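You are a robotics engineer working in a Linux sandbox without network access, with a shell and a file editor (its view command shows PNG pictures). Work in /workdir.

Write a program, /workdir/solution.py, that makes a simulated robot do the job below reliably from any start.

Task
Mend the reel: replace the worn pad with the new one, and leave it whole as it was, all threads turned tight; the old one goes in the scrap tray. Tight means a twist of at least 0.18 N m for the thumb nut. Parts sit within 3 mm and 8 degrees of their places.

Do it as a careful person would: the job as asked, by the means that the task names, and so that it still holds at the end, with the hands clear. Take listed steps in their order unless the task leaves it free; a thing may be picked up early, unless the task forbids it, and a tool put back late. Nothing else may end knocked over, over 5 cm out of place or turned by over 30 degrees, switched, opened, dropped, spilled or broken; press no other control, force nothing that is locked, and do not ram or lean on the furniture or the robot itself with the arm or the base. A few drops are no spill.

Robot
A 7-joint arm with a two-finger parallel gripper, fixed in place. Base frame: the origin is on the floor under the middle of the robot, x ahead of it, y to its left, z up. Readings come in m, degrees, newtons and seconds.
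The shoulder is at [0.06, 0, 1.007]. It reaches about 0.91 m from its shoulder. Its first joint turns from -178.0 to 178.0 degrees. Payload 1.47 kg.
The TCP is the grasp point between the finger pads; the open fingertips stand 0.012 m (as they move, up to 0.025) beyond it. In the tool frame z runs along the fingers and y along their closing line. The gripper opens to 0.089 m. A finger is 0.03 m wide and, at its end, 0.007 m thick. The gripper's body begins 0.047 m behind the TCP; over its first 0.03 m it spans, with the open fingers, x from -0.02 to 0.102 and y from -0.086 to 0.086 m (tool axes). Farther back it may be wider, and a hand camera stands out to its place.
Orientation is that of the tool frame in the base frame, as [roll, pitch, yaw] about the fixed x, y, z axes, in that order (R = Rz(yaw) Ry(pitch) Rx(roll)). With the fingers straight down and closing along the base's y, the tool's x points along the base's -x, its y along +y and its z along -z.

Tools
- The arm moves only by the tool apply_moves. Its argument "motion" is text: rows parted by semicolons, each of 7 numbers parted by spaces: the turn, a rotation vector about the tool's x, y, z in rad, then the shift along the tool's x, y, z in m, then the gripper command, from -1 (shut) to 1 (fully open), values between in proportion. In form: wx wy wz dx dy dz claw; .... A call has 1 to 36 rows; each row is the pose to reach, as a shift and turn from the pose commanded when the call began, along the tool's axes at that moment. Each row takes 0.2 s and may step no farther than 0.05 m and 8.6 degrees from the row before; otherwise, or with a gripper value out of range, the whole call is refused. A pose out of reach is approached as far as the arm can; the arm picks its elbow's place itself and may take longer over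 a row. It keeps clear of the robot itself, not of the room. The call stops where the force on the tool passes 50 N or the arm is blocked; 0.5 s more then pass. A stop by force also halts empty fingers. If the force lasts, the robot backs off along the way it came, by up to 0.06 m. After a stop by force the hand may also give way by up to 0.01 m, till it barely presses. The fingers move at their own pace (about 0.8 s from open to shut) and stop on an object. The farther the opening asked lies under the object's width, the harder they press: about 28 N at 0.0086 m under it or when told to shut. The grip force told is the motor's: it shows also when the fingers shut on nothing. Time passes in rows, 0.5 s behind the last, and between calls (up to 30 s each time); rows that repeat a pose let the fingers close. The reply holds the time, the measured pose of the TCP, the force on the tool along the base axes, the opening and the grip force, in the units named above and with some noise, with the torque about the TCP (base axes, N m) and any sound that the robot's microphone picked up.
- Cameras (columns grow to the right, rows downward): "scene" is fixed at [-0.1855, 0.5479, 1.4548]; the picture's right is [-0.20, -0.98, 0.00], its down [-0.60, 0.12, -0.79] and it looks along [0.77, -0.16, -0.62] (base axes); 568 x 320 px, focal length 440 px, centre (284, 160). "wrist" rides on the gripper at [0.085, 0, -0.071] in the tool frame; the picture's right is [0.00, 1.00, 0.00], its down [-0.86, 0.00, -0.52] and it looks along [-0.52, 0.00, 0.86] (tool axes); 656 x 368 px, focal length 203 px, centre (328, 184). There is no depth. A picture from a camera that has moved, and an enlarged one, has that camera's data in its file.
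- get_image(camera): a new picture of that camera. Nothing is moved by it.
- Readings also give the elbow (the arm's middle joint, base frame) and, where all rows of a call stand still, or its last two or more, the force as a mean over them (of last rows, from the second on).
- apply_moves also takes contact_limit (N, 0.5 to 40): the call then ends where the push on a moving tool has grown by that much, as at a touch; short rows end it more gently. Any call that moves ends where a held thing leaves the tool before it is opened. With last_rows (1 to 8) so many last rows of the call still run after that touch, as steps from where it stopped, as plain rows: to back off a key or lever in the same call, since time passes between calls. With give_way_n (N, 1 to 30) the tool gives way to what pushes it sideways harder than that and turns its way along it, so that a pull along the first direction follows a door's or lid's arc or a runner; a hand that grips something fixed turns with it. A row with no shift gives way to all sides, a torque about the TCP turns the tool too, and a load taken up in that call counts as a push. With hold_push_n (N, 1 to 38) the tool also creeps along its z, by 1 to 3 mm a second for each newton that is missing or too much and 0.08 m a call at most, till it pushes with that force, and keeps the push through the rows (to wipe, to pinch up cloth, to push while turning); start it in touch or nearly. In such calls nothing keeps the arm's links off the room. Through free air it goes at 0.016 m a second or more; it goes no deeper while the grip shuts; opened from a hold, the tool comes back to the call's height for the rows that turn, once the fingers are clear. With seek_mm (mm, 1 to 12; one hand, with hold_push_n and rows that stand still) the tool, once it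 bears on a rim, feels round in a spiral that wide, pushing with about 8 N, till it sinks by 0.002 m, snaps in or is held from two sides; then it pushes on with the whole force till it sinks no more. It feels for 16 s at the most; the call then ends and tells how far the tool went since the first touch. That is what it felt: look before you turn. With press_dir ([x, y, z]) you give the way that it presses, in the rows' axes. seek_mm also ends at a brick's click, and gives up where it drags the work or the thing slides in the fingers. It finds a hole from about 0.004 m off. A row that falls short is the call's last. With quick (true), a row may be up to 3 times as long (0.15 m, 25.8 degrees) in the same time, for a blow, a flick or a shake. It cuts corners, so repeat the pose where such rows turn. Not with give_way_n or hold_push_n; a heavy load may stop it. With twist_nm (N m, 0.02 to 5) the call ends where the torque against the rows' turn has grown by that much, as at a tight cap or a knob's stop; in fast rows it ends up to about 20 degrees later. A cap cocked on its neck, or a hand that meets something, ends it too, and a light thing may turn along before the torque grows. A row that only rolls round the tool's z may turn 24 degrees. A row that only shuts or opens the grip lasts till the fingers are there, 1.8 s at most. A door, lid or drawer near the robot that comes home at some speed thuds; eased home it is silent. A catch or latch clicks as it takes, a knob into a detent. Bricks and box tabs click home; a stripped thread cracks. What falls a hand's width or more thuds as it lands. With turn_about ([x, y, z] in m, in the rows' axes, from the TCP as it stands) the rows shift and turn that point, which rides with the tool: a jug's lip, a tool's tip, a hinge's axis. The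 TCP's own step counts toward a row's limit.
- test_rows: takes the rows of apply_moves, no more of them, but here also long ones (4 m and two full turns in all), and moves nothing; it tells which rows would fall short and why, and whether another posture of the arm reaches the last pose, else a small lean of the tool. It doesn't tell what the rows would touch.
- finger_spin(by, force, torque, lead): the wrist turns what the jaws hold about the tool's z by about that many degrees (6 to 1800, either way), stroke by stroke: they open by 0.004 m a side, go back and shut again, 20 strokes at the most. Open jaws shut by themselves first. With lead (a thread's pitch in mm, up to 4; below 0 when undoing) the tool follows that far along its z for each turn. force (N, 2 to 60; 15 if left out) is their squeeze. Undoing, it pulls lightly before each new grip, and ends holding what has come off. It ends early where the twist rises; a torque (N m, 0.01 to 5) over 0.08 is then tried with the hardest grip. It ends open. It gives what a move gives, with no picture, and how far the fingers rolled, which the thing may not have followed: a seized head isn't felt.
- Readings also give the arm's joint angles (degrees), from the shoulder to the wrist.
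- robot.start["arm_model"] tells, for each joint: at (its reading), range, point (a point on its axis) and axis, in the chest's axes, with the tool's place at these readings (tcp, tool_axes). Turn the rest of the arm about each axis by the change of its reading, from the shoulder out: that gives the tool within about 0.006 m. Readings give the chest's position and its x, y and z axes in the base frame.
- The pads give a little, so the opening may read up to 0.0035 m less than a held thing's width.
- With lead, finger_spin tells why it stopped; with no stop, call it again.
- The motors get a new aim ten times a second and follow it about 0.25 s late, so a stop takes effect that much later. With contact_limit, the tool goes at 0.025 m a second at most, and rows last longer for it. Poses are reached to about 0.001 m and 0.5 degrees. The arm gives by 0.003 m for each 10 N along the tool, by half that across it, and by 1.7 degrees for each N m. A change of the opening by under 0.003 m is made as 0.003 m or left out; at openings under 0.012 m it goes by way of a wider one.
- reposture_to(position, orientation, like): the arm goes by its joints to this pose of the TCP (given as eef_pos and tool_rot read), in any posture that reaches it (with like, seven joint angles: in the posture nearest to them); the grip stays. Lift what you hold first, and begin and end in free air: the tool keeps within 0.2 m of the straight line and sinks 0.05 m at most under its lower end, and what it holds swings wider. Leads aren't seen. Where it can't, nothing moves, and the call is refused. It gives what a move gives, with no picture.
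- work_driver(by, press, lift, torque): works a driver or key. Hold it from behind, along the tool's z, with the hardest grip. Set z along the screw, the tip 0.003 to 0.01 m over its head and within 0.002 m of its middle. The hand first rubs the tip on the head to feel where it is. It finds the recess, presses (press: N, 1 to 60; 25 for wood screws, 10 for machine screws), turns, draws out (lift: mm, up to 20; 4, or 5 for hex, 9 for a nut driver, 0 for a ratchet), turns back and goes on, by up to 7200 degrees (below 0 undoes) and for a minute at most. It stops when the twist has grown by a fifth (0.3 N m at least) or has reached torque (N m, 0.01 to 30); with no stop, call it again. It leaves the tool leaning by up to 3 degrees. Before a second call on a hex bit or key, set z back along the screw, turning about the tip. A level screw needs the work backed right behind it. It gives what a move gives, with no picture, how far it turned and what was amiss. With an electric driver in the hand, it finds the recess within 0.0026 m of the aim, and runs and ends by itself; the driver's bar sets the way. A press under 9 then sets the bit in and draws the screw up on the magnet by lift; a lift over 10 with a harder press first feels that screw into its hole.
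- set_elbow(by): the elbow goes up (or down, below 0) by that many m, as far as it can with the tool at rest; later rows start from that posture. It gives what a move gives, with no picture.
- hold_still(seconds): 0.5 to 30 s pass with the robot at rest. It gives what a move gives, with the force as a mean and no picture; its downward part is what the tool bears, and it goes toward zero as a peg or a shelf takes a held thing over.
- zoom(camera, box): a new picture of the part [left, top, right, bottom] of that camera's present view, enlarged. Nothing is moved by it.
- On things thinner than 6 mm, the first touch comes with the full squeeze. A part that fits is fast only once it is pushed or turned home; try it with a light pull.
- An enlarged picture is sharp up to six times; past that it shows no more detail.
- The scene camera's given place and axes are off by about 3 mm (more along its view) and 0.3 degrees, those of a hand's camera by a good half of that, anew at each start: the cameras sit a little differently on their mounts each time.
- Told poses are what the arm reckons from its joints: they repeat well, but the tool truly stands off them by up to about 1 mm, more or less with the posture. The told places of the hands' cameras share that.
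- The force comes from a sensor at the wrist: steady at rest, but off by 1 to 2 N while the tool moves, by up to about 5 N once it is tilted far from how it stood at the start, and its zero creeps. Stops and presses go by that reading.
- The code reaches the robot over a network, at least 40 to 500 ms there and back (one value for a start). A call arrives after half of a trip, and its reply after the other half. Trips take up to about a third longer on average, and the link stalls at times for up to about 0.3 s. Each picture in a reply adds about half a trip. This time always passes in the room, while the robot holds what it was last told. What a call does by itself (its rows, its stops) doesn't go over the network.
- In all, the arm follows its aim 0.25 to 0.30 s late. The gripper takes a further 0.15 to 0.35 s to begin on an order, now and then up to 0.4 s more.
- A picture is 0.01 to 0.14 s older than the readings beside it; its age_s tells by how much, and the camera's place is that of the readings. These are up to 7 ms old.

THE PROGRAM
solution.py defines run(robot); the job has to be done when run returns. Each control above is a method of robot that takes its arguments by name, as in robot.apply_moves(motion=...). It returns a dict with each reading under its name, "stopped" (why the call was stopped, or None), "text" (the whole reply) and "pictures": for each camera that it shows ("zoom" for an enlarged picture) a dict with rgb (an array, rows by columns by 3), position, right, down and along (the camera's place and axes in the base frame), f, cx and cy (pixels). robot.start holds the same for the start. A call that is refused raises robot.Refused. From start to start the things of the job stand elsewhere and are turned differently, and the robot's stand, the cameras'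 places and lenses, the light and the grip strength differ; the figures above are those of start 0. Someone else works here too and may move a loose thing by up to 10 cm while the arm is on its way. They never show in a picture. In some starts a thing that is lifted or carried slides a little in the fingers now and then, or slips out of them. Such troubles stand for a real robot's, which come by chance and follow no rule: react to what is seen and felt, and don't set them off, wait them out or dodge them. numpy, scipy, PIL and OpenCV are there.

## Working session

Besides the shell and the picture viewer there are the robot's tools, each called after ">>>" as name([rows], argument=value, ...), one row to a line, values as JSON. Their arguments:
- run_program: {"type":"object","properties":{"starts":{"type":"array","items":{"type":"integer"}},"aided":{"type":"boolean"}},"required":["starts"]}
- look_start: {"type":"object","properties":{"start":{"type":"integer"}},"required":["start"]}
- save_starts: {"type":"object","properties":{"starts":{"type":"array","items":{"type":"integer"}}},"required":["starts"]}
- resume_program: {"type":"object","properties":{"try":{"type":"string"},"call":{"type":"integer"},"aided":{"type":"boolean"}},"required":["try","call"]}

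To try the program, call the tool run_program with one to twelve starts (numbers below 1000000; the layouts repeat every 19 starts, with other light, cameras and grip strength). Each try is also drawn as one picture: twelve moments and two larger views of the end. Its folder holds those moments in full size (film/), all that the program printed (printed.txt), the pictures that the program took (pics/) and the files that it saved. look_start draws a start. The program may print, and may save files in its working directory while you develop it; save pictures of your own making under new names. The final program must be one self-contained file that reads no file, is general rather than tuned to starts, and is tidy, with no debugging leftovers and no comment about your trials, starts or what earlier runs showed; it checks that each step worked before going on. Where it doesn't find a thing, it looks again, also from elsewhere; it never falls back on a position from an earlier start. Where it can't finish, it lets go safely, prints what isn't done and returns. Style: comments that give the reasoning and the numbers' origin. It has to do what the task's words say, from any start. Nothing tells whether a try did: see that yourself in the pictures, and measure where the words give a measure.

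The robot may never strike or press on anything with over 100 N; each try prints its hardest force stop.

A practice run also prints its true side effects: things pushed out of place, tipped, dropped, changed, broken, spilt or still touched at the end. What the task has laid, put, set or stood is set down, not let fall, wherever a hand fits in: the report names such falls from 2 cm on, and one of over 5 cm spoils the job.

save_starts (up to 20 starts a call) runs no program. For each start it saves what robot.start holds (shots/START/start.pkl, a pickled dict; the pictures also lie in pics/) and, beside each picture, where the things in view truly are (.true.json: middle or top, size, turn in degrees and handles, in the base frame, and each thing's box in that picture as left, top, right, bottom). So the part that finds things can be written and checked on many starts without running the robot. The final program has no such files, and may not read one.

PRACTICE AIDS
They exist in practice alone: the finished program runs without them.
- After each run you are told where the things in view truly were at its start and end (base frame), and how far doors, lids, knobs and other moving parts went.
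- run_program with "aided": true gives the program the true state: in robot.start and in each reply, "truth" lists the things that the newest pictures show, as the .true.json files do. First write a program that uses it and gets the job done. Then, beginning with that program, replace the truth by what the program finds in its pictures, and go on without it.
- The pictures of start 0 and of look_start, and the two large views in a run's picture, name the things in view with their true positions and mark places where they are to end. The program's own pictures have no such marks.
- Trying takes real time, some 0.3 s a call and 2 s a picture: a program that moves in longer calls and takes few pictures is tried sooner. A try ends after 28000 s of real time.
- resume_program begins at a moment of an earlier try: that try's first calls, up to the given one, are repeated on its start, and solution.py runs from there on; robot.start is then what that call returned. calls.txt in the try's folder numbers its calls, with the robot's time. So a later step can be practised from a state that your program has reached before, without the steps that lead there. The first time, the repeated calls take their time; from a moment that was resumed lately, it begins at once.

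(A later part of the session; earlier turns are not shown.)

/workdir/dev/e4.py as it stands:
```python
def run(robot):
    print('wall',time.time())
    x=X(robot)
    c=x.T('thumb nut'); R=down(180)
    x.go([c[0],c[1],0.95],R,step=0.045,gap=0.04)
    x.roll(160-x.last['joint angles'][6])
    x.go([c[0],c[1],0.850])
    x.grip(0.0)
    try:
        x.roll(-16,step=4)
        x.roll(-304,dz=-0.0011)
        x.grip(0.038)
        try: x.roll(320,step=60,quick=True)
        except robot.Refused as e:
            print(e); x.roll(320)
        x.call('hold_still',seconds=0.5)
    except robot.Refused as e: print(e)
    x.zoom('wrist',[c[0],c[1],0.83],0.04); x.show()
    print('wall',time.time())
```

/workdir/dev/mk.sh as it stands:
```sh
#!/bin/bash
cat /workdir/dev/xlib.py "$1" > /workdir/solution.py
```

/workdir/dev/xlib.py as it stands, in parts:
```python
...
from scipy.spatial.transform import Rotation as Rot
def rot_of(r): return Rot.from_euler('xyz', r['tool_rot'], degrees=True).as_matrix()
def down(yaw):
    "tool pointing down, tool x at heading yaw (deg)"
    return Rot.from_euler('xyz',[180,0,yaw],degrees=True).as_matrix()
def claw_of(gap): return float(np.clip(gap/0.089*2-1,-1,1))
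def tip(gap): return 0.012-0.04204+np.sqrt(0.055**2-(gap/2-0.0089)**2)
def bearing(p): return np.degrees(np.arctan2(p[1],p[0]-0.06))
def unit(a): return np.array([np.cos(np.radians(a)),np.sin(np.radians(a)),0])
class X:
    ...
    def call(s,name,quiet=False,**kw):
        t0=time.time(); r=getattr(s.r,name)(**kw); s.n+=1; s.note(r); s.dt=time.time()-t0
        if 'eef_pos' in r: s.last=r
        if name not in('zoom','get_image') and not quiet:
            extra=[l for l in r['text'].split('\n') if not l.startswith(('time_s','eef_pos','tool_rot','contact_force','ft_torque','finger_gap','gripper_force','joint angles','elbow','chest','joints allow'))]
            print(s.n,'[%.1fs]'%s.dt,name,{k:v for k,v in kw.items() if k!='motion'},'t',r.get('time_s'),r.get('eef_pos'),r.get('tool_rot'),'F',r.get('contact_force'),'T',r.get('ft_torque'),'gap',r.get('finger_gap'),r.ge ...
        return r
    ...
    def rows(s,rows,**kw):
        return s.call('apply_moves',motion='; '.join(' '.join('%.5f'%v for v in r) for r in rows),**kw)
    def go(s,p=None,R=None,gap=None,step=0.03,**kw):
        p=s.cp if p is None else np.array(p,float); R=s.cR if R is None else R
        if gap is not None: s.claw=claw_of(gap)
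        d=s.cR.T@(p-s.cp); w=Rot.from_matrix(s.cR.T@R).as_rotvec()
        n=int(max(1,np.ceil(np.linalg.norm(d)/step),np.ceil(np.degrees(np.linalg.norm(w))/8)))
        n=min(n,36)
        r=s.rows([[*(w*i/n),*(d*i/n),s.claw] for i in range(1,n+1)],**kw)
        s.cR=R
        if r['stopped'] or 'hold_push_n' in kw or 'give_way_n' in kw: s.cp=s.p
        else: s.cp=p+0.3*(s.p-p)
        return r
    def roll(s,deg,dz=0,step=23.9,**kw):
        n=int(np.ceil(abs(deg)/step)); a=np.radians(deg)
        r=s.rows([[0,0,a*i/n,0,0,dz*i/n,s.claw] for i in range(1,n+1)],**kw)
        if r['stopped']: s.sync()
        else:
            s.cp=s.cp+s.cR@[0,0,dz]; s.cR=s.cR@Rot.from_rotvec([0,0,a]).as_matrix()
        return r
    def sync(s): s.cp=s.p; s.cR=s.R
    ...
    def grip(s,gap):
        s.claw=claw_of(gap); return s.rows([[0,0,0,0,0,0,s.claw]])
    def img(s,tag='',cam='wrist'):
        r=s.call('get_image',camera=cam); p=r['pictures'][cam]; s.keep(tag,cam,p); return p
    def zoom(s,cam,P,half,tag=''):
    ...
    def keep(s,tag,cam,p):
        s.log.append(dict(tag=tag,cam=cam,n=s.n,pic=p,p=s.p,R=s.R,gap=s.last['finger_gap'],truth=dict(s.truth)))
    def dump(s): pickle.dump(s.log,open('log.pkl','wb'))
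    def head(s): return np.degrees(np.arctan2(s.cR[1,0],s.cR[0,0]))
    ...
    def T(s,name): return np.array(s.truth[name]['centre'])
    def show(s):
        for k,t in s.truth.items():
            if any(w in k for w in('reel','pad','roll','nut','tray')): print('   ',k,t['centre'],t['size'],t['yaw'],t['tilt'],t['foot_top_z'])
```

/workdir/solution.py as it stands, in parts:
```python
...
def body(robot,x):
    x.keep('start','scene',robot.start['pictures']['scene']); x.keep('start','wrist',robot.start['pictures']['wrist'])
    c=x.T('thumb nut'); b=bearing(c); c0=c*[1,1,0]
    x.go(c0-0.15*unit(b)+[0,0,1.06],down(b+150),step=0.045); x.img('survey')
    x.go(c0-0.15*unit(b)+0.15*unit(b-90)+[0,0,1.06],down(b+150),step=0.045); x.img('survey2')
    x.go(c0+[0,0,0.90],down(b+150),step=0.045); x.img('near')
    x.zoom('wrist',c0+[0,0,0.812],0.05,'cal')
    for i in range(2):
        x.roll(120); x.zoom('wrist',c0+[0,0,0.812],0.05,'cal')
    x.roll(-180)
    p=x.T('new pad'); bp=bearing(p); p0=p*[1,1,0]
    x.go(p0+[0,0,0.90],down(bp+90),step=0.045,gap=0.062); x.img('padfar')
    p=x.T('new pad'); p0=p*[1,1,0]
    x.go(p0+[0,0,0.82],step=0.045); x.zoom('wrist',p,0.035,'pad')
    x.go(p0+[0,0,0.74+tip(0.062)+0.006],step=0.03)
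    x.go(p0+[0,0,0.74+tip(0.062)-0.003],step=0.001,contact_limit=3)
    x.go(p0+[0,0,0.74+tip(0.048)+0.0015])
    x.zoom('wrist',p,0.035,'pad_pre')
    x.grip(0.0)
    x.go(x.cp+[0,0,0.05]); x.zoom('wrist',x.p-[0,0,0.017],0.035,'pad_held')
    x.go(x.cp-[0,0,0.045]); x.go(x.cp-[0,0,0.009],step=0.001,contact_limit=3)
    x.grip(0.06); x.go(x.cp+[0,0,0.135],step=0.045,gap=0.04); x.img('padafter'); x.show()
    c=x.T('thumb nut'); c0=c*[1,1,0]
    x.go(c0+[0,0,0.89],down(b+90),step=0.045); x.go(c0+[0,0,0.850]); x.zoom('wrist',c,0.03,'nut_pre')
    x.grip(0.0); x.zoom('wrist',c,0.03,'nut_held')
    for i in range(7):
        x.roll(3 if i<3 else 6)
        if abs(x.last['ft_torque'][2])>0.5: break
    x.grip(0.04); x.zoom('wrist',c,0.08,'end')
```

View /workdir/m1.png

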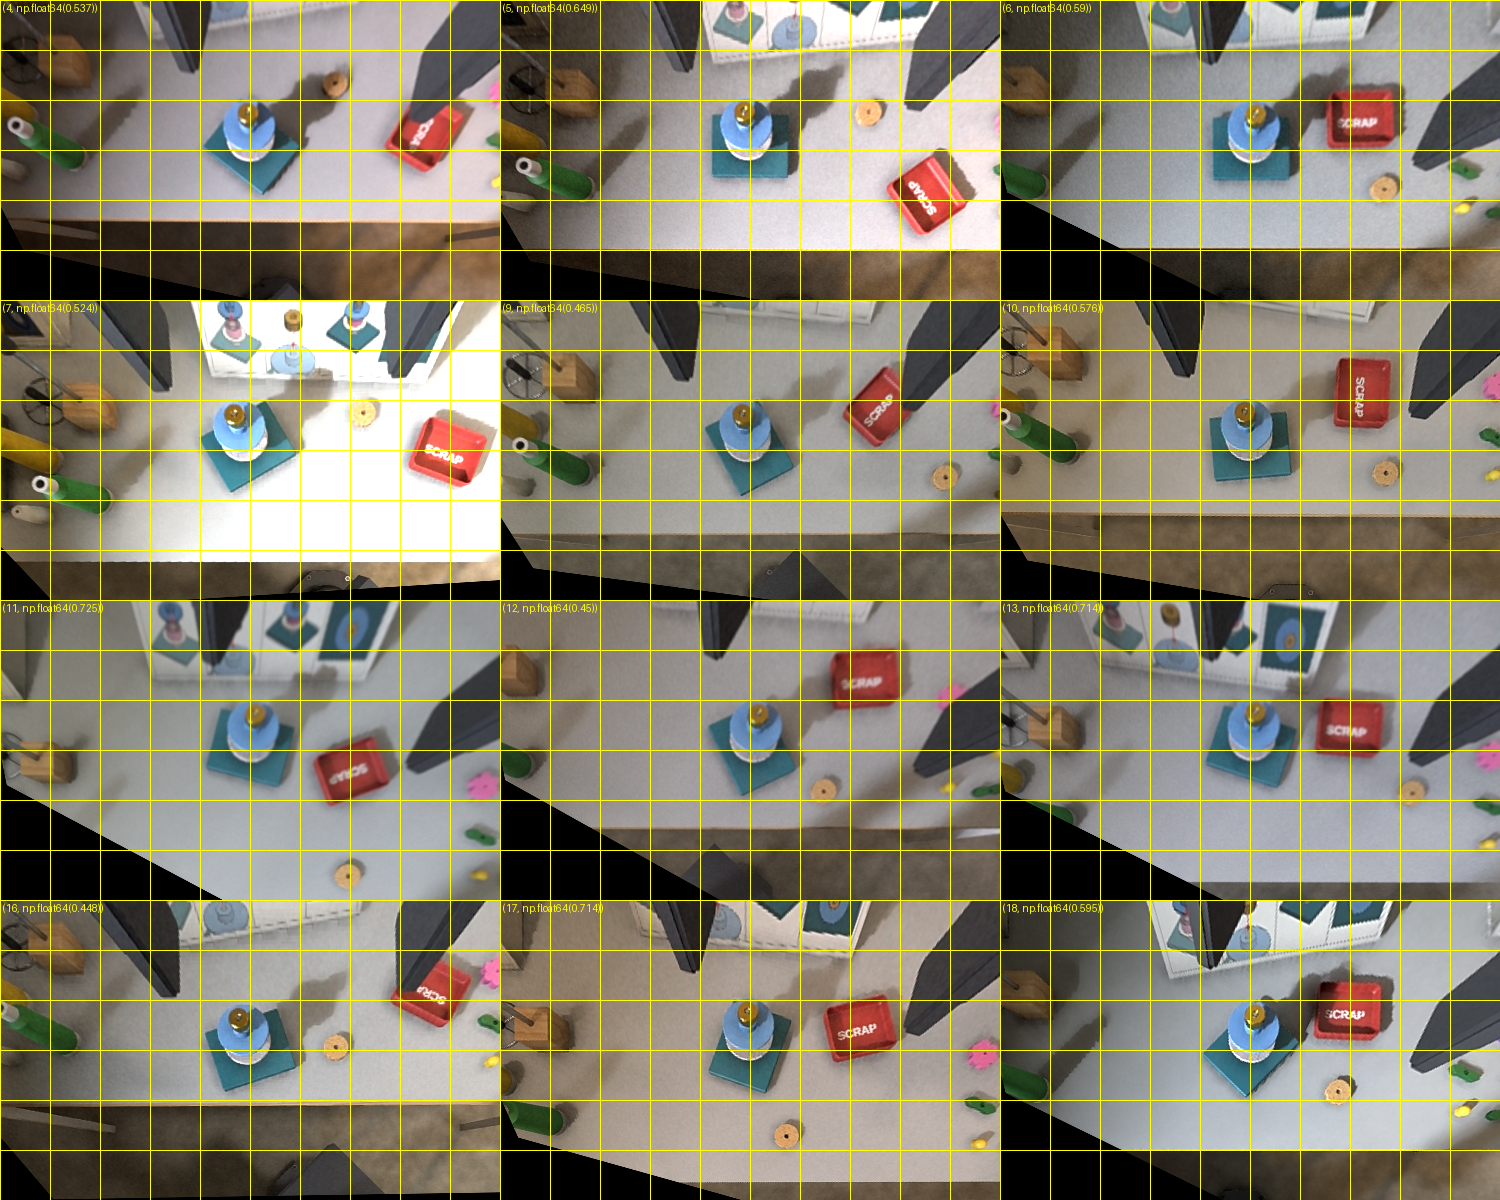

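```bash
cd /workdir; python3 - <<'EOF'
s=open('dev/xlib.py').read()
s=s.replace("def rot_of(r)","LOG=open('log.txt','w')\ndef log(*a): print(*a,file=LOG,flush=True)\ndef rot_of(r)").replace("print(s.n","log(s.n").replace("print('   ',k","log('   ',k")
open('dev/xlib.py','w').write(s)
EOF
cat > dev/e6.py <<'EOF'
PARTS={'nut':dict(name='thumb nut',w=0.028,open=0.040,tip=0.0015,seat=0.824,h=0.015,r=0.015),
 'blue':dict(name='blue reel flange',w=0.026,open=0.042,tip=0.006,seat=0.808,h=0.016,r=0.042),
 'roll':dict(name='satin ribbon roll',w=0.056,open=0.072,tip=0.007,seat=0.783,h=0.025,r=0.028),
 'white':dict(name='white reel flange',w=0.026,open=0.042,tip=0.008,seat=0.779,h=0.022,r=0.042),
 'worn':dict(name='worn pad',w=0.048,open=0.062,tip=0.002,seat=0.770,h=0.009,r=0.024),
 'new':dict(name='new pad',w=0.048,open=0.062,tip=0.002,seat=0.770,h=0.009,r=0.024)}
Z=np.array([0,0,1.]); FL=np.array([1,1,0.])
def drop(P): return tip(P['w'])-P['tip']   # TCP above the part's underside
class Lost(Exception): pass
def run(robot):
    t0=time.time()
    x=X(robot)
    try: body(robot,x)
    finally: x.dump(); x.show(); print('real min',round((time.time()-t0)/60))
def stroke(x,deg,dz,claw,step=22.6,**kw):
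    n=int(np.ceil(abs(deg)/step)); a=np.radians(deg); x.claw=claw
    r=x.rows([[0,0,0,0,0,0,claw]]+[[0,0,a*i/n,0,0,dz*i/n,claw] for i in range(1,n+1)],**kw)
    if r['stopped']:
        x.cR=down(np.degrees(np.arctan2(x.R[1,0],x.R[0,0]))) if False else x.R; x.cp=x.p
    else:
        x.cp=x.cp+x.cR@[0,0,dz]; x.cR=x.cR@Rot.from_rotvec([0,0,a]).as_matrix()
        if 'hold_push_n' in kw: x.cp[2]=x.p[2]
    return r
def turn_to(x,h,b):
    cur=(x.head()-b+180)%360-180
    x.roll(cur-h)
def look_reel(x,c,tag):
    x.zoom('wrist',c*FL+0.80*Z,0.065,tag)
def held(x,k,tag):
    P=PARTS[k]; x.zoom('wrist',x.p-Z*(drop(P)-P['h']/2),max(P['r']*1.25,0.025),tag+'_'+k)
    t=x.truth.get(P['name']); log('INHAND',k,tag,np.round((np.array(t['centre'])-x.p)*1000,1) if t else None,t and t['tilt'])
    if x.last['finger_gap']<0.01: raise Lost()
def pick(x,k,xy,z,R):
    P=PARTS[k]
    for i in range(4):
        x.go(xy*FL+Z*max(z+P['h']+0.07,0.885),R,step=0.045,gap=P['open'])
        x.zoom('wrist',xy*FL+Z*(z+P['h']/2),0.065,'above_'+k)
        if z<0.76:
            x.go(xy*FL+Z*(z+P['h']+0.035)); x.zoom('wrist',xy*FL+Z*(z+P['h']/2),P['r']+0.012,'low_'+k)
        if P['name'] in x.truth and np.linalg.norm((x.T(P['name'])-xy)*FL)>0.0022:
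            log('MOVED',k,xy,x.T(P['name'])); x.img('moved_'+k); x.call('hold_still',seconds=1); x.img('moved_'+k); xy=x.T(P['name']); continue
        break
    x.go(xy*FL+Z*(z+drop(P))); x.zoom('wrist',xy*FL+Z*(z+P['h']/2),max(P['r']*1.25,0.025),'pre_'+k)
    x.grip(0.0)
    x.go(xy*FL+Z*(0.85+drop(P)),step=0.015); held(x,k,'lifted')
def setdown(x,k,xy,z,R):
    P=PARTS[k]
    x.go(xy*FL+Z*(0.85+drop(P)),R,step=0.03); held(x,k,'carried')
    x.go(xy*FL+Z*(z+drop(P)+0.006),step=0.025)
    x.go(xy*FL+Z*(z+drop(P)-0.004),step=0.002,contact_limit=3)
    x.grip(P['open']); at=x.p
    x.go(xy*FL+Z*0.885,step=0.04); x.zoom('wrist',xy*FL+Z*(z+P['h']/2),0.065,'parked_'+k); x.show()
    return at
def put_on(x,k,c,R):
    P=PARTS[k]; d=drop(P)
    x.go(c*FL-R[:,0]*0.06+Z*(0.85+d),R,step=0.03); x.zoom('wrist',c*FL+0.80*Z,0.06,'spindle_'+k)
    x.go(c*FL+Z*(0.843+d)); held(x,k,'over')
    seat=P['seat'] if k!='nut' else 0.830
    r=x.go(c*FL+Z*(seat+d-0.003),step=0.004,contact_limit=4)
    log('DEPTH',k,round(x.p[2]-d,4),'seat',P['seat']); held(x,k,'down')
    if k!='nut' and x.p[2]-d>seat+0.003:
        log('JAM',k)
        x.rows([[0,0,0,0,0,0,-1]]*5,hold_push_n=8,seek_mm=3); x.sync(); held(x,k,'seek')
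        log('DEPTH2',k,round(x.p[2]-d,4))
        if x.p[2]-d>seat+0.003:
            x.go(x.cp*FL+Z*(seat+d-0.003),R,step=0.004,contact_limit=6); log('DEPTH3',k,round(x.p[2]-d,4))
    if k!='nut':
        x.grip(P['open']); x.go(c*FL+Z*0.885,R,step=0.04); look_reel(x,c,'on_'+k); x.show()
def recover(x,k):
    log('LOST',k); print('lost',k); x.grip(0.089); x.img('lost_'+k); x.go(x.cp*FL*0.9+Z*0.97); x.img('lost_'+k); x.img('lost_'+k,cam='scene'); x.show()
    t=x.truth[PARTS[k]['name']]
    return np.array(t['centre']),t['foot_top_z'][0]
def body(robot,x):
    x.keep('start','scene',robot.start['pictures']['scene']); x.keep('start','wrist',robot.start['pictures']['wrist'])
    c=x.T('thumb nut'); b=bearing(c); c0=c*FL
    x.go(c0-0.13*unit(b)+[0,0,1.06],down(b+150),step=0.045); x.img('survey')
    x.go(c0+[0,0,0.90],down(b+150),step=0.045); x.img('near')
    x.zoom('wrist',c0+[0,0,0.812],0.05,'cal')
    for i in range(3):
        x.roll(102.5); x.zoom('wrist',c0+[0,0,0.812],0.05,'cal')
    P=PARTS['nut']; x.go(c0+Z*(0.824+drop(P)),gap=0.038)
    x.zoom('wrist',c,0.03,'nut_pre')
    for i in range(16):
        stroke(x,-315,-0.001094,-1)
        if i>=5:
            p=x.cp.copy(); r=x.go(p+Z*0.005,step=0.002,contact_limit=3)
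            log('PULL',i,bool(r['stopped']))
            if not r['stopped']: break
            x.go(p)
        if i in(3,7,10): x.zoom('wrist',x.p-Z*0.015,0.03,'nut_turn'); log(x.truth['thumb nut'])
        stroke(x,315,0,claw_of(0.038))
    print('strokes',i+1); N=i+1
    x.go(c0+Z*(0.85+drop(P))); held(x,'nut','lifted')
    R=down(b+150); U=unit(135); V=unit(45)
    spots={'blue':c0+0.145*U-0.045*V,'white':c0+0.145*U+0.05*V,'roll':c0+0.235*U+0.015*V,'nut':c0+0.225*U-0.06*V}
    def robust(k,first,then):
        for n in range(3):
            try:
                if n==0: first()
                else: pick(x,k,xy,z,R)
                return then()
            except Lost: xy,z=recover(x,k)
        raise RuntimeError('lost')
    robust('nut',lambda:None,lambda:setdown(x,'nut',spots['nut'],0.74,R))
    for k in('blue','roll','white'):
        robust(k,lambda:pick(x,k,c0,PARTS[k]['seat'],R),lambda:setdown(x,k,spots[k],0.74,R))
    x.go(c0-0.13*unit(b)+[0,0,1.06],R,step=0.045); x.img('survey_mid'); x.img('survey_mid',cam='scene')
    def totray():
        t=x.T('scrap tray'); Rt=down(bearing(t)+150)
        x.go(t*FL-Rt[:,0]*0.06+Z*(0.85+drop(PARTS['worn'])),Rt); x.img('tray'); t=x.T('scrap tray')
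        setdown(x,'worn',t,0.744,Rt)
    robust('worn',lambda:pick(x,'worn',c0,0.770,R),totray)
    x.go(c0+Z*0.885,R,step=0.045); look_reel(x,c,'bare')
    p=x.T('new pad')
    robust('new',lambda:pick(x,'new',p,0.74,down(bearing(p)+150)),lambda:put_on(x,'new',c0,R))
    for k in('white','roll','blue'):
        robust(k,lambda:pick(x,k,spots[k],0.74,R),lambda:put_on(x,k,c0,R))
    robust('nut',lambda:pick(x,'nut',spots['nut'],0.74,R),lambda:put_on(x,'nut',c0,down(b+157.5)))
    Rn=down(b+157.5)
    for i in range(18):
        slow=i>=N-2
        if i<2: r=stroke(x,315,0,-1,hold_push_n=4)
        else: r=stroke(x,315,0.001094,-1,step=9.1 if slow else 22.6,twist_nm=0.15)
        if r['stopped'] and i>=2: break
        if i<3:
            p=x.cp.copy(); r=x.go(p+Z*0.004,step=0.002,contact_limit=3); log('PULL',i,bool(r['stopped'])); x.go(p+(Z*0.001 if i==1 else 0))
        x.zoom('wrist',x.p-Z*0.015,0.03,'nut_turn_on'); log(x.truth['thumb nut'])
        stroke(x,-315,0,claw_of(0.038))
    print('on strokes',i+1)
    for j in range(10):
        if x.last['ft_torque'][2]>0.35: break
        x.roll(2)
    print('torque',x.last['ft_torque'][2])
    x.zoom('wrist',x.p-Z*0.015,0.03,'nut_tight')
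    x.grip(0.04); x.go(x.cp*FL+Z*0.90); look_reel(x,c,'done')
EOF
dev/mk.sh dev/e6.py; python3 -m py_compile solution.py
```

```text
(no output)
```

>>> run_program(starts=[19,20,22,24,25,27,30,31,32,34,36,37], aided=true)

```text
start 19: the program crashed; ended at 184 s after 118 calls; force stops 4, the hardest at 70 N; side effects: none; picture: runs/009_start19/film.png
truly, at the start (base frame, m): reel base middle [0.443, 0.56, 0.789], turned -80.0 degrees; new pad middle [0.553, 0.438, 0.744], turned 175.0 degrees; white reel flange middle [0.443, 0.56, 0.79], turned -80.0 degrees; satin ribbon roll middle [0.443, 0.56, 0.795], turned -80.0 degrees; blue reel flange middle [0.443, 0.56, 0.816], turned -80.0 degrees; thumb nut middle [0.443, 0.56, 0.831], turned -80.0 degrees; scrap tray top [0.602, 0.305, 0.744], turned -30.0 degrees; scrap tray middle [0.602, 0.305, 0.75], turned -30.0 degrees
truly, at the end (base frame, m): reel base middle [0.312, 0.627, 0.789], turned -92.0 degrees; new pad middle [0.553, 0.438, 0.744], turned 175.0 degrees; white reel flange middle [0.312, 0.627, 0.79], turned 10.0 degrees; satin ribbon roll middle [0.312, 0.628, 0.795], turned 10.0 degrees; blue reel flange middle [0.294, 0.71, 0.761], turned 36.0 degrees; thumb nut middle [0.239, 0.677, 0.747], turned -36.0 degrees; scrap tray top [0.602, 0.305, 0.744], turned -30.0 degrees; leaflet middle [0.607, 0.695, 0.873], turned -45.0 degrees; scrap tray middle [0.602, 0.305, 0.75], turned -30.0 degrees; thread mast middle [0.191, 0.785, 0.835], turned -135.0 degrees; mast block middle [0.191, 0.785, 0.76], turned -45.0 degrees
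strokes 7
lost roll
lost worn
real min 23
Traceback (most recent call last):
  File "solution.py", line 176, in robust
    if n==0: first()
             ~~~~~^^
  File "solution.py", line 189, in <lambda>
    robust('worn',lambda:pick(x,'worn',c0,0.770,R),totray)
                         ~~~~^^^^^^^^^^^^^^^^^^^^^
  File "solution.py", line 122, in pick
    x.go(xy*FL+Z*(0.85+drop(P)),step=0.015); held(x,k,'lifted')
                                             ~~~~^^^^^^^^^^^^^^
  File "solution.py", line 109, in held
    if x.last['finger_gap']<0.01: raise Lost()
                                  ^^^^^^^^^^^^
<run_path>.Lost

During handling of the above exception, another exception occurred:

Traceback (most recent call last):
  File "solution.py", line 90, in run
    try: body(robot,x)
         ~~~~^^^^^^^^^
  File "solution.py", line 189, in body
    robust('worn',lambda:pick(x,'worn',c0,0.770,R),totray)
    ~~~~~~^^^^^^^^^^^^^^^^^^^^^^^^^^^^^^^^^^^^^^^^^^^^^^^^
  File "solution.py", line 179, in robust
    except Lost: xy,z=recover(x,k)
                      ~~~~~~~^^^^^
  File "solution.py", line 148, in recover
    t=x.truth[PARTS[k]['name']]
      ~~~~~~~^^^^^^^^^^^^^^^^^^
KeyError: 'worn pad'

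start 20: the program crashed; ended at 169 s after 98 calls; force stops 1, the hardest at 57 N; side effects: none; picture: runs/009_start20/film.png
truly, at the start (base frame, m): reel base middle [0.404, 0.517, 0.789], turned -19.0 degrees; new pad middle [0.47, 0.274, 0.744], turned 122.0 degrees; white reel flange middle [0.404, 0.517, 0.79], turned -19.0 degrees; satin ribbon roll middle [0.404, 0.517, 0.795], turned -19.0 degrees; blue reel flange middle [0.404, 0.517, 0.816], turned -19.0 degrees; thumb nut middle [0.404, 0.517, 0.831], turned -19.0 degrees; scrap tray top [0.552, 0.365, 0.744], turned 147.0 degrees; green serger cone middle [0.071, 0.665, 0.787], turned -135.0 degrees; thread mast middle [0.191, 0.785, 0.835], turned -135.0 degrees
truly, at the end (base frame, m): reel base middle [0.275, 0.584, 0.789], turned -21.0 degrees; new pad middle [0.47, 0.274, 0.744], turned 122.0 degrees; white reel flange middle [0.275, 0.584, 0.79], turned 5.0 degrees; satin ribbon roll middle [0.275, 0.584, 0.795], turned 5.0 degrees; blue reel flange middle [0.275, 0.583, 0.816], turned 55.0 degrees; thumb nut middle [0.199, 0.636, 0.747], turned -49.0 degrees; scrap tray top [0.552, 0.365, 0.744], turned 147.0 degrees; thread mast middle [0.191, 0.785, 0.835], turned -135.0 degrees; green serger cone middle [0.071, 0.665, 0.787], turned -135.0 degrees; mast block middle [0.191, 0.785, 0.76], turned -45.0 degrees; yellow serger cone middle [0.056, 0.792, 0.787], turned -135.0 degrees; cone holder middle [-0.028, 0.721, 0.76], turned -135.0 degrees; scrap tray middle [0.552, 0.365, 0.75], turned 147.0 degrees; thread guide middle [0.134, 0.877, 0.754], turned -135.0 degrees; leaflet middle [0.637, 0.677, 0.873], turned -29.0 degrees
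strokes 8
lost roll
lost roll
lost roll
real min 21
Traceback (most recent call last):
  File "solution.py", line 90, in run
    try: body(robot,x)
         ~~~~^^^^^^^^^
  File "solution.py", line 183, in body
    robust(k,lambda:pick(x,k,c0,PARTS[k]['seat'],R),lambda:setdown(x,k,spots[k],0.74,R))
    ~~~~~~^^^^^^^^^^^^^^^^^^^^^^^^^^^^^^^^^^^^^^^^^^^^^^^^^^^^^^^^^^^^^^^^^^^^^^^^^^^^^^
  File "solution.py", line 180, in robust
    raise RuntimeError('lost')
RuntimeError: lost

start 22: the program crashed; ended at 221 s after 163 calls; force stops 1, the hardest at 50 N; side effects: none; picture: runs/009_start22/film.png
truly, at the start (base frame, m): reel base middle [0.337, 0.45, 0.789], turned -46.0 degrees; new pad middle [0.413, 0.326, 0.744], turned -116.0 degrees; white reel flange middle [0.337, 0.45, 0.79], turned -46.0 degrees; satin ribbon roll middle [0.337, 0.45, 0.795], turned -46.0 degrees; blue reel flange middle [0.337, 0.45, 0.816], turned -46.0 degrees; thumb nut middle [0.337, 0.45, 0.831], turned -46.0 degrees; scrap tray top [0.485, 0.228, 0.744], turned -28.0 degrees; leaflet middle [0.535, 0.533, 0.873], turned -40.0 degrees; scrap tray middle [0.485, 0.228, 0.75], turned -28.0 degrees
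truly, at the end (base frame, m): reel base middle [0.367, 0.447, 0.789], turned -53.0 degrees; new pad middle [0.403, 0.349, 0.744], turned -125.0 degrees; white reel flange middle [0.482, 0.226, 0.755], turned -67.0 degrees; satin ribbon roll middle [0.178, 0.654, 0.752], turned -74.0 degrees; blue reel flange middle [0.135, 0.6, 0.748], turned 9.0 degrees; thumb nut middle [0.09, 0.579, 0.747], turned 47.0 degrees; worn pad middle [0.367, 0.447, 0.774], turned -46.0 degrees; scrap tray top [0.485, 0.228, 0.744], turned -28.0 degrees; scrap tray middle [0.485, 0.228, 0.75], turned -28.0 degrees; leaflet middle [0.543, 0.54, 0.873], turned -42.0 degrees; leaf pair middle [0.583, 0.053, 0.744], turned -70.0 degrees; flower center middle [0.527, 0.004, 0.748], turned -135.0 degrees; pink blossom middle [0.658, 0.12, 0.744], turned -135.0 degrees
strokes 7
lost new
lost new
lost new
real min 21
Traceback (most recent call last):
  File "solution.py", line 90, in run
    try: body(robot,x)
         ~~~~^^^^^^^^^
  File "solution.py", line 192, in body
    robust('new',lambda:pick(x,'new',p,0.74,down(bearing(p)+150)),lambda:put_on(x,'new',c0,R))
    ~~~~~~^^^^^^^^^^^^^^^^^^^^^^^^^^^^^^^^^^^^^^^^^^^^^^^^^^^^^^^^^^^^^^^^^^^^^^^^^^^^^^^^^^^^
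  File "solution.py", line 180, in robust
    raise RuntimeError('lost')
RuntimeError: lost

start 24: the program crashed; ended at 285 s after 194 calls; force stops 6, the hardest at 59 N; side effects: none; picture: runs/009_start24/film.png
truly, at the start (base frame, m): reel base middle [0.329, 0.589, 0.789], turned -45.0 degrees; new pad middle [0.541, 0.473, 0.744], turned -23.0 degrees; white reel flange middle [0.329, 0.589, 0.79], turned -45.0 degrees; satin ribbon roll middle [0.329, 0.589, 0.795], turned -45.0 degrees; blue reel flange middle [0.329, 0.589, 0.816], turned -45.0 degrees; thumb nut middle [0.329, 0.589, 0.831], turned -45.0 degrees; scrap tray top [0.5, 0.28, 0.744], turned 80.0 degrees; scrap tray middle [0.5, 0.28, 0.75], turned 80.0 degrees; flower center middle [0.597, 0.145, 0.748], turned -135.0 degrees
truly, at the end (base frame, m): reel base middle [0.333, 0.535, 0.789], turned -43.0 degrees; new pad middle [0.314, 0.578, 0.759], turned 41.0 degrees; white reel flange middle [0.333, 0.535, 0.79], turned -34.0 degrees; satin ribbon roll middle [0.333, 0.535, 0.795], turned -42.0 degrees; blue reel flange middle [0.139, 0.764, 0.748], turned 39.0 degrees; thumb nut middle [0.103, 0.726, 0.747], turned 21.0 degrees; scrap tray top [0.498, 0.293, 0.744], turned 79.0 degrees; scrap tray middle [0.498, 0.293, 0.75], turned 79.0 degrees; leaflet middle [0.619, 0.705, 0.873], turned -38.0 degrees; green serger cone middle [0.035, 0.771, 0.787], turned -135.0 degrees; thread mast middle [0.155, 0.891, 0.835], turned -135.0 degrees
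strokes 7
lost blue
lost white
lost white
lost white
real min 30
Traceback (most recent call last):
  File "solution.py", line 90, in run
    try: body(robot,x)
         ~~~~^^^^^^^^^
  File "solution.py", line 194, in body
    robust(k,lambda:pick(x,k,spots[k],0.74,R),lambda:put_on(x,k,c0,R))
    ~~~~~~^^^^^^^^^^^^^^^^^^^^^^^^^^^^^^^^^^^^^^^^^^^^^^^^^^^^^^^^^^^^
  File "solution.py", line 180, in robust
    raise RuntimeError('lost')
RuntimeError: lost

start 25: the program crashed; ended at 156 s after 101 calls; force stops 1, the hardest at 50 N; side effects: none; picture: runs/009_start25/film.png
truly, at the start (base frame, m): reel base middle [0.421, 0.413, 0.789], turned -45.0 degrees; new pad middle [0.551, 0.174, 0.744], turned 72.0 degrees; white reel flange middle [0.421, 0.413, 0.79], turned -45.0 degrees; satin ribbon roll middle [0.421, 0.413, 0.795], turned -45.0 degrees; blue reel flange middle [0.421, 0.413, 0.816], turned -45.0 degrees; thumb nut middle [0.421, 0.413, 0.831], turned -45.0 degrees; scrap tray top [0.608, 0.304, 0.744], turned -44.0 degrees; flower center middle [0.633, 0.039, 0.748], turned -135.0 degrees; leaf pair middle [0.689, 0.089, 0.744], turned -70.0 degrees; leaf pair middle [0.686, -0.021, 0.744], turned -35.0 degrees
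truly, at the end (base frame, m): reel base middle [0.353, 0.544, 0.789], turned -47.0 degrees; new pad middle [0.551, 0.174, 0.744], turned 72.0 degrees; white reel flange middle [0.353, 0.544, 0.79], turned -17.0 degrees; satin ribbon roll middle [0.258, 0.596, 0.752], turned -21.0 degrees; blue reel flange middle [0.225, 0.531, 0.748], turned 34.0 degrees; thumb nut middle [0.178, 0.545, 0.747], turned 12.0 degrees; scrap tray top [0.608, 0.304, 0.744], turned -44.0 degrees; scrap tray middle [0.608, 0.304, 0.75], turned -44.0 degrees; leaflet middle [0.638, 0.623, 0.873], turned -40.0 degrees
strokes 7
lost worn
real min 17
Traceback (most recent call last):
  File "solution.py", line 176, in robust
    if n==0: first()
             ~~~~~^^
  File "solution.py", line 189, in <lambda>
    robust('worn',lambda:pick(x,'worn',c0,0.770,R),totray)
                         ~~~~^^^^^^^^^^^^^^^^^^^^^
  File "solution.py", line 122, in pick
    x.go(xy*FL+Z*(0.85+drop(P)),step=0.015); held(x,k,'lifted')
                                             ~~~~^^^^^^^^^^^^^^
  File "solution.py", line 109, in held
    if x.last['finger_gap']<0.01: raise Lost()
                                  ^^^^^^^^^^^^
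<run_path>.Lost

During handling of the above exception, another exception occurred:

Traceback (most recent call last):
  File "solution.py", line 90, in run
    try: body(robot,x)
         ~~~~^^^^^^^^^
  File "solution.py", line 189, in body
    robust('worn',lambda:pick(x,'worn',c0,0.770,R),totray)
    ~~~~~~^^^^^^^^^^^^^^^^^^^^^^^^^^^^^^^^^^^^^^^^^^^^^^^^
  File "solution.py", line 179, in robust
    except Lost: xy,z=recover(x,k)
                      ~~~~~~~^^^^^
  File "solution.py", line 148, in recover
    t=x.truth[PARTS[k]['name']]
      ~~~~~~~^^^^^^^^^^^^^^^^^^
KeyError: 'worn pad'

start 27: the program crashed; ended at 207 s after 141 calls; force stops 6, the hardest at 84 N; side effects: none; picture: runs/009_start27/film.png
truly, at the start (base frame, m): reel base middle [0.342, 0.54, 0.789], turned -27.0 degrees; new pad middle [0.408, 0.364, 0.744], turned -92.0 degrees; white reel flange middle [0.342, 0.54, 0.79], turned -27.0 degrees; satin ribbon roll middle [0.342, 0.54, 0.795], turned -27.0 degrees; blue reel flange middle [0.342, 0.54, 0.816], turned -27.0 degrees; thumb nut middle [0.342, 0.54, 0.831], turned -27.0 degrees; scrap tray top [0.552, 0.29, 0.744], turned -35.0 degrees; scrap tray middle [0.552, 0.29, 0.75], turned -35.0 degrees
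truly, at the end (base frame, m): reel base middle [0.198, 0.596, 0.789], turned -24.0 degrees; new pad middle [0.408, 0.364, 0.744], turned -92.0 degrees; white reel flange middle [0.197, 0.596, 0.79], turned -7.0 degrees; satin ribbon roll middle [0.197, 0.596, 0.795], turned -10.0 degrees; blue reel flange middle [0.189, 0.725, 0.748], turned 7.0 degrees; thumb nut middle [0.066, 0.684, 0.754], turned -127.0 degrees; scrap tray top [0.552, 0.29, 0.744], turned -35.0 degrees; green serger cone middle [0.026, 0.704, 0.787], turned -138.0 degrees; thread mast middle [0.155, 0.82, 0.835], turned -135.0 degrees; mast block middle [0.155, 0.82, 0.76], turned -45.0 degrees; yellow serger cone middle [0.021, 0.827, 0.787], turned -135.0 degrees; cone holder middle [-0.064, 0.757, 0.76], turned -135.0 degrees; leaflet middle [0.55, 0.664, 0.873], turned -38.0 degrees; thread guide middle [0.099, 0.912, 0.754], turned -135.0 degrees
strokes 7
lost nut
lost roll
lost white
lost white
lost white
real min 23
Traceback (most recent call last):
  File "solution.py", line 90, in run
    try: body(robot,x)
         ~~~~^^^^^^^^^
  File "solution.py", line 183, in body
    robust(k,lambda:pick(x,k,c0,PARTS[k]['seat'],R),lambda:setdown(x,k,spots[k],0.74,R))
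    ~~~~~~^^^^^^^^^^^^^^^^^^^^^^^^^^^^^^^^^^^^^^^^^^^^^^^^^^^^^^^^^^^^^^^^^^^^^^^^^^^^^^
  File "solution.py", line 180, in robust
    raise RuntimeError('lost')
RuntimeError: lost

start 30: the program crashed; ended at 378 s after 252 calls; force stops 2, the hardest at 50 N; side effects: none; picture: runs/009_start30/film.png
truly, at the start (base frame, m): reel base middle [0.525, 0.5, 0.789], turned -60.0 degrees; new pad middle [0.484, 0.186, 0.744], turned 109.0 degrees; white reel flange middle [0.525, 0.5, 0.79], turned -60.0 degrees; satin ribbon roll middle [0.525, 0.5, 0.795], turned -60.0 degrees; blue reel flange middle [0.525, 0.5, 0.816], turned -60.0 degrees; thumb nut middle [0.525, 0.5, 0.831], turned -60.0 degrees; scrap tray top [0.629, 0.328, 0.744], turned 155.0 degrees; green serger cone middle [0.106, 0.629, 0.787], turned -135.0 degrees; thread mast middle [0.226, 0.75, 0.835], turned -135.0 degrees
truly, at the end (base frame, m): reel base middle [0.568, 0.454, 0.789], turned -57.0 degrees; white reel flange middle [0.524, 0.501, 0.775], turned -86.0 degrees; satin ribbon roll middle [0.569, 0.603, 0.752], turned 9.0 degrees; blue reel flange middle [0.385, 0.532, 0.748], turned -58.0 degrees; thumb nut middle [0.323, 0.618, 0.747], turned -165.0 degrees; worn pad middle [0.645, 0.311, 0.748], turned -87.0 degrees; scrap tray top [0.64, 0.309, 0.744], turned 152.0 degrees; leaflet middle [0.703, 0.654, 0.873], turned -45.0 degrees; thread mast middle [0.226, 0.75, 0.835], turned -135.0 degrees; scrap tray middle [0.64, 0.309, 0.75], turned 152.0 degrees; mast block middle [0.226, 0.75, 0.76], turned -45.0 degrees; green serger cone middle [0.106, 0.629, 0.787], turned -135.0 degrees
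strokes 10
lost white
lost white
lost roll
lost roll
lost roll
real min 32
Traceback (most recent call last):
  File "solution.py", line 90, in run
    try: body(robot,x)
         ~~~~^^^^^^^^^
  File "solution.py", line 194, in body
    robust(k,lambda:pick(x,k,spots[k],0.74,R),lambda:put_on(x,k,c0,R))
    ~~~~~~^^^^^^^^^^^^^^^^^^^^^^^^^^^^^^^^^^^^^^^^^^^^^^^^^^^^^^^^^^^^
  File "solution.py", line 180, in robust
    raise RuntimeError('lost')
RuntimeError: lost

start 31: the program crashed; ended at 153 s after 106 calls; force stops 4, the hardest at 78 N; side effects: none; picture: runs/009_start31/film.png
truly, at the start (base frame, m): reel base middle [0.344, 0.293, 0.789], turned -109.0 degrees; new pad middle [0.385, 0.135, 0.744], turned -138.0 degrees; white reel flange middle [0.344, 0.293, 0.79], turned -109.0 degrees; satin ribbon roll middle [0.344, 0.293, 0.795], turned -109.0 degrees; blue reel flange middle [0.344, 0.293, 0.816], turned -109.0 degrees; thumb nut middle [0.344, 0.293, 0.831], turned -109.0 degrees; scrap tray top [0.59, 0.234, 0.744], turned -41.0 degrees; scrap tray middle [0.59, 0.234, 0.75], turned -41.0 degrees; leaflet middle [0.614, 0.535, 0.873], turned -49.0 degrees
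truly, at the end (base frame, m): reel base middle [0.19, 0.464, 0.789], turned -110.0 degrees; new pad middle [0.385, 0.135, 0.744], turned -138.0 degrees; white reel flange middle [0.19, 0.463, 0.79], turned -89.0 degrees; satin ribbon roll middle [0.19, 0.464, 0.795], turned -72.0 degrees; blue reel flange middle [0.281, 0.433, 0.756], turned -53.0 degrees; thumb nut middle [0.104, 0.446, 0.747], turned 51.0 degrees; scrap tray top [0.59, 0.234, 0.744], turned -41.0 degrees; scrap tray middle [0.59, 0.234, 0.75], turned -41.0 degrees; leaflet middle [0.614, 0.535, 0.873], turned -49.0 degrees; flower center middle [0.562, -0.032, 0.748], turned -135.0 degrees
strokes 7
lost worn
real min 19
Traceback (most recent call last):
  File "solution.py", line 176, in robust
    if n==0: first()
             ~~~~~^^
  File "solution.py", line 189, in <lambda>
    robust('worn',lambda:pick(x,'worn',c0,0.770,R),totray)
                         ~~~~^^^^^^^^^^^^^^^^^^^^^
  File "solution.py", line 122, in pick
    x.go(xy*FL+Z*(0.85+drop(P)),step=0.015); held(x,k,'lifted')
                                             ~~~~^^^^^^^^^^^^^^
  File "solution.py", line 109, in held
    if x.last['finger_gap']<0.01: raise Lost()
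                                  ^^^^^^^^^^^^
<run_path>.Lost

During handling of the above exception, another exception occurred:

Traceback (most recent call last):
  File "solution.py", line 90, in run
    try: body(robot,x)
         ~~~~^^^^^^^^^
  File "solution.py", line 189, in body
    robust('worn',lambda:pick(x,'worn',c0,0.770,R),totray)
    ~~~~~~^^^^^^^^^^^^^^^^^^^^^^^^^^^^^^^^^^^^^^^^^^^^^^^^
  File "solution.py", line 179, in robust
    except Lost: xy,z=recover(x,k)
                      ~~~~~~~^^^^^
  File "solution.py", line 148, in recover
    t=x.truth[PARTS[k]['name']]
      ~~~~~~~^^^^^^^^^^^^^^^^^^
KeyError: 'worn pad'

start 32: the program crashed; ended at 147 s after 94 calls; force stops 1, the hardest at 58 N; side effects: none; picture: runs/009_start32/film.png
truly, at the start (base frame, m): reel base middle [0.507, 0.503, 0.789], turned -63.0 degrees; new pad middle [0.669, 0.216, 0.744], turned -130.0 degrees; white reel flange middle [0.507, 0.503, 0.79], turned -63.0 degrees; satin ribbon roll middle [0.507, 0.503, 0.795], turned -63.0 degrees; blue reel flange middle [0.507, 0.503, 0.816], turned -63.0 degrees; thumb nut middle [0.507, 0.503, 0.831], turned -63.0 degrees; scrap tray top [0.666, 0.394, 0.744], turned -50.0 degrees; green serger cone middle [0.141, 0.665, 0.787], turned -135.0 degrees; thread mast middle [0.261, 0.785, 0.835], turned -135.0 degrees
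truly, at the end (base frame, m): reel base middle [0.382, 0.569, 0.789], turned -64.0 degrees; new pad middle [0.669, 0.216, 0.744], turned -130.0 degrees; white reel flange middle [0.381, 0.57, 0.79], turned 85.0 degrees; satin ribbon roll middle [0.381, 0.57, 0.795], turned 90.0 degrees; blue reel flange middle [0.382, 0.57, 0.816], turned 82.0 degrees; thumb nut middle [0.298, 0.629, 0.747], turned -54.0 degrees; scrap tray top [0.666, 0.394, 0.744], turned -50.0 degrees; thread mast middle [0.261, 0.785, 0.835], turned -135.0 degrees; green serger cone middle [0.141, 0.665, 0.787], turned -135.0 degrees; mast block middle [0.261, 0.785, 0.76], turned -45.0 degrees; leaflet middle [0.616, 0.724, 0.873], turned -53.0 degrees; yellow serger cone middle [0.127, 0.792, 0.787], turned -135.0 degrees; scrap tray middle [0.666, 0.394, 0.75], turned -50.0 degrees; cone holder middle [0.042, 0.721, 0.76], turned -135.0 degrees; thread guide middle [0.205, 0.877, 0.754], turned -135.0 degrees
strokes 7
lost roll
lost roll
lost roll
real min 18
Traceback (most recent call last):
  File "solution.py", line 90, in run
    try: body(robot,x)
         ~~~~^^^^^^^^^
  File "solution.py", line 183, in body
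    robust(k,lambda:pick(x,k,c0,PARTS[k]['seat'],R),lambda:setdown(x,k,spots[k],0.74,R))
    ~~~~~~^^^^^^^^^^^^^^^^^^^^^^^^^^^^^^^^^^^^^^^^^^^^^^^^^^^^^^^^^^^^^^^^^^^^^^^^^^^^^^
  File "solution.py", line 180, in robust
    raise RuntimeError('lost')
RuntimeError: lost

start 34: the program crashed; ended at 150 s after 94 calls; force stops 1, the hardest at 57 N; side effects: none; picture: runs/009_start34/film.png
truly, at the start (base frame, m): reel base middle [0.296, 0.492, 0.789], turned -17.0 degrees; new pad middle [0.368, 0.248, 0.744], turned -86.0 degrees; white reel flange middle [0.296, 0.492, 0.79], turned -17.0 degrees; satin ribbon roll middle [0.296, 0.492, 0.795], turned -17.0 degrees; blue reel flange middle [0.296, 0.492, 0.816], turned -17.0 degrees; thumb nut middle [0.296, 0.492, 0.831], turned -17.0 degrees; scrap tray top [0.486, 0.394, 0.744], turned 64.0 degrees; scrap tray middle [0.486, 0.394, 0.75], turned 64.0 degrees
truly, at the end (base frame, m): reel base middle [0.166, 0.558, 0.789], turned -19.0 degrees; new pad middle [0.368, 0.248, 0.744], turned -86.0 degrees; white reel flange middle [0.166, 0.559, 0.79], turned 27.0 degrees; satin ribbon roll middle [0.166, 0.559, 0.795], turned 26.0 degrees; blue reel flange middle [0.166, 0.559, 0.816], turned 56.0 degrees; thumb nut middle [0.083, 0.615, 0.747], turned -1.0 degrees; scrap tray top [0.486, 0.394, 0.744], turned 64.0 degrees; thread mast middle [0.085, 0.75, 0.835], turned -135.0 degrees; green serger cone middle [-0.035, 0.629, 0.787], turned -135.0 degrees; mast block middle [0.085, 0.75, 0.76], turned -45.0 degrees; yellow serger cone middle [-0.05, 0.757, 0.787], turned -135.0 degrees; cone holder middle [-0.134, 0.686, 0.76], turned -135.0 degrees; scrap tray middle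 [0.486, 0.394, 0.75], turned 64.0 degrees; thread guide middle [0.028, 0.841, 0.754], turned -135.0 degrees
strokes 7
lost roll
lost roll
lost roll
real min 19
Traceback (most recent call last):
  File "solution.py", line 90, in run
    try: body(robot,x)
         ~~~~^^^^^^^^^
  File "solution.py", line 183, in body
    robust(k,lambda:pick(x,k,c0,PARTS[k]['seat'],R),lambda:setdown(x,k,spots[k],0.74,R))
    ~~~~~~^^^^^^^^^^^^^^^^^^^^^^^^^^^^^^^^^^^^^^^^^^^^^^^^^^^^^^^^^^^^^^^^^^^^^^^^^^^^^^
  File "solution.py", line 180, in robust
    raise RuntimeError('lost')
RuntimeError: lost

start 36: the program crashed; ended at 154 s after 123 calls; force stops 3, the hardest at 69 N; side effects: none; picture: runs/009_start36/film.png
truly, at the start (base frame, m): reel base middle [0.414, 0.596, 0.789], turned 25.0 degrees; new pad middle [0.342, 0.423, 0.744], turned 21.0 degrees; white reel flange middle [0.414, 0.596, 0.79], turned 25.0 degrees; satin ribbon roll middle [0.414, 0.596, 0.795], turned 25.0 degrees; blue reel flange middle [0.414, 0.596, 0.816], turned 25.0 degrees; thumb nut middle [0.414, 0.596, 0.831], turned 25.0 degrees; scrap tray top [0.587, 0.469, 0.744], turned -32.0 degrees
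truly, at the end (base frame, m): reel base middle [0.272, 0.692, 0.789], turned 26.0 degrees; new pad middle [0.342, 0.423, 0.744], turned 21.0 degrees; white reel flange middle [0.272, 0.693, 0.79], turned 38.0 degrees; satin ribbon roll middle [0.272, 0.693, 0.795], turned 41.0 degrees; blue reel flange middle [0.272, 0.692, 0.816], turned 101.0 degrees; thumb nut middle [0.203, 0.75, 0.747], turned 77.0 degrees; scrap tray top [0.587, 0.469, 0.744], turned -32.0 degrees; scrap tray middle [0.587, 0.469, 0.75], turned -32.0 degrees; leaflet middle [0.626, 0.803, 0.873], turned -51.0 degrees; thread mast middle [0.155, 0.891, 0.835], turned -135.0 degrees; green serger cone middle [0.035, 0.771, 0.787], turned -135.0 degrees
strokes 7
lost white
lost worn
real min 20
Traceback (most recent call last):
  File "solution.py", line 176, in robust
    if n==0: first()
             ~~~~~^^
  File "solution.py", line 189, in <lambda>
    robust('worn',lambda:pick(x,'worn',c0,0.770,R),totray)
                         ~~~~^^^^^^^^^^^^^^^^^^^^^
  File "solution.py", line 122, in pick
    x.go(xy*FL+Z*(0.85+drop(P)),step=0.015); held(x,k,'lifted')
                                             ~~~~^^^^^^^^^^^^^^
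  File "solution.py", line 109, in held
    if x.last['finger_gap']<0.01: raise Lost()
                                  ^^^^^^^^^^^^
<run_path>.Lost

During handling of the above exception, another exception occurred:

Traceback (most recent call last):
  File "solution.py", line 90, in run
    try: body(robot,x)
         ~~~~^^^^^^^^^
  File "solution.py", line 189, in body
    robust('worn',lambda:pick(x,'worn',c0,0.770,R),totray)
    ~~~~~~^^^^^^^^^^^^^^^^^^^^^^^^^^^^^^^^^^^^^^^^^^^^^^^^
  File "solution.py", line 179, in robust
    except Lost: xy,z=recover(x,k)
                      ~~~~~~~^^^^^
  File "solution.py", line 148, in recover
    t=x.truth[PARTS[k]['name']]
      ~~~~~~~^^^^^^^^^^^^^^^^^^
KeyError: 'worn pad'

start 37: the program crashed; ended at 145 s after 106 calls; force stops 5, the hardest at 63 N; side effects: none; picture: runs/009_start37/film.png
truly, at the start (base frame, m): reel base middle [0.424, 0.418, 0.789], turned 1.0 degrees; new pad middle [0.487, 0.238, 0.744], turned 176.0 degrees; white reel flange middle [0.424, 0.418, 0.79], turned 1.0 degrees; satin ribbon roll middle [0.424, 0.418, 0.795], turned 1.0 degrees; blue reel flange middle [0.424, 0.418, 0.816], turned 1.0 degrees; thumb nut middle [0.424, 0.418, 0.831], turned 1.0 degrees; scrap tray top [0.606, 0.337, 0.744], turned -48.0 degrees; thread mast middle [0.191, 0.785, 0.835], turned -135.0 degrees; green serger cone middle [0.071, 0.665, 0.787], turned -135.0 degrees
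truly, at the end (base frame, m): reel base middle [0.344, 0.555, 0.789], turned 11.0 degrees; new pad middle [0.487, 0.238, 0.744], turned 176.0 degrees; white reel flange middle [0.344, 0.555, 0.79], turned 25.0 degrees; satin ribbon roll middle [0.344, 0.556, 0.795], turned 27.0 degrees; blue reel flange middle [0.343, 0.555, 0.816], turned 47.0 degrees; thumb nut middle [0.187, 0.541, 0.747], turned 80.0 degrees; scrap tray top [0.606, 0.337, 0.744], turned -48.0 degrees; scrap tray middle [0.606, 0.337, 0.75], turned -48.0 degrees; leaflet middle [0.639, 0.593, 0.873], turned -35.0 degrees
strokes 7
lost worn
real min 19
Traceback (most recent call last):
  File "solution.py", line 176, in robust
    if n==0: first()
             ~~~~~^^
  File "solution.py", line 189, in <lambda>
    robust('worn',lambda:pick(x,'worn',c0,0.770,R),totray)
                         ~~~~^^^^^^^^^^^^^^^^^^^^^
  File "solution.py", line 122, in pick
    x.go(xy*FL+Z*(0.85+drop(P)),step=0.015); held(x,k,'lifted')
                                             ~~~~^^^^^^^^^^^^^^
  File "solution.py", line 109, in held
    if x.last['finger_gap']<0.01: raise Lost()
                                  ^^^^^^^^^^^^
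<run_path>.Lost

During handling of the above exception, another exception occurred:

Traceback (most recent call last):
  File "solution.py", line 90, in run
    try: body(robot,x)
         ~~~~^^^^^^^^^
  File "solution.py", line 189, in body
    robust('worn',lambda:pick(x,'worn',c0,0.770,R),totray)
    ~~~~~~^^^^^^^^^^^^^^^^^^^^^^^^^^^^^^^^^^^^^^^^^^^^^^^^
  File "solution.py", line 179, in robust
    except Lost: xy,z=recover(x,k)
                      ~~~~~~~^^^^^
  File "solution.py", line 148, in recover
    t=x.truth[PARTS[k]['name']]
      ~~~~~~~^^^^^^^^^^^^^^^^^^
KeyError: 'worn pad'
```

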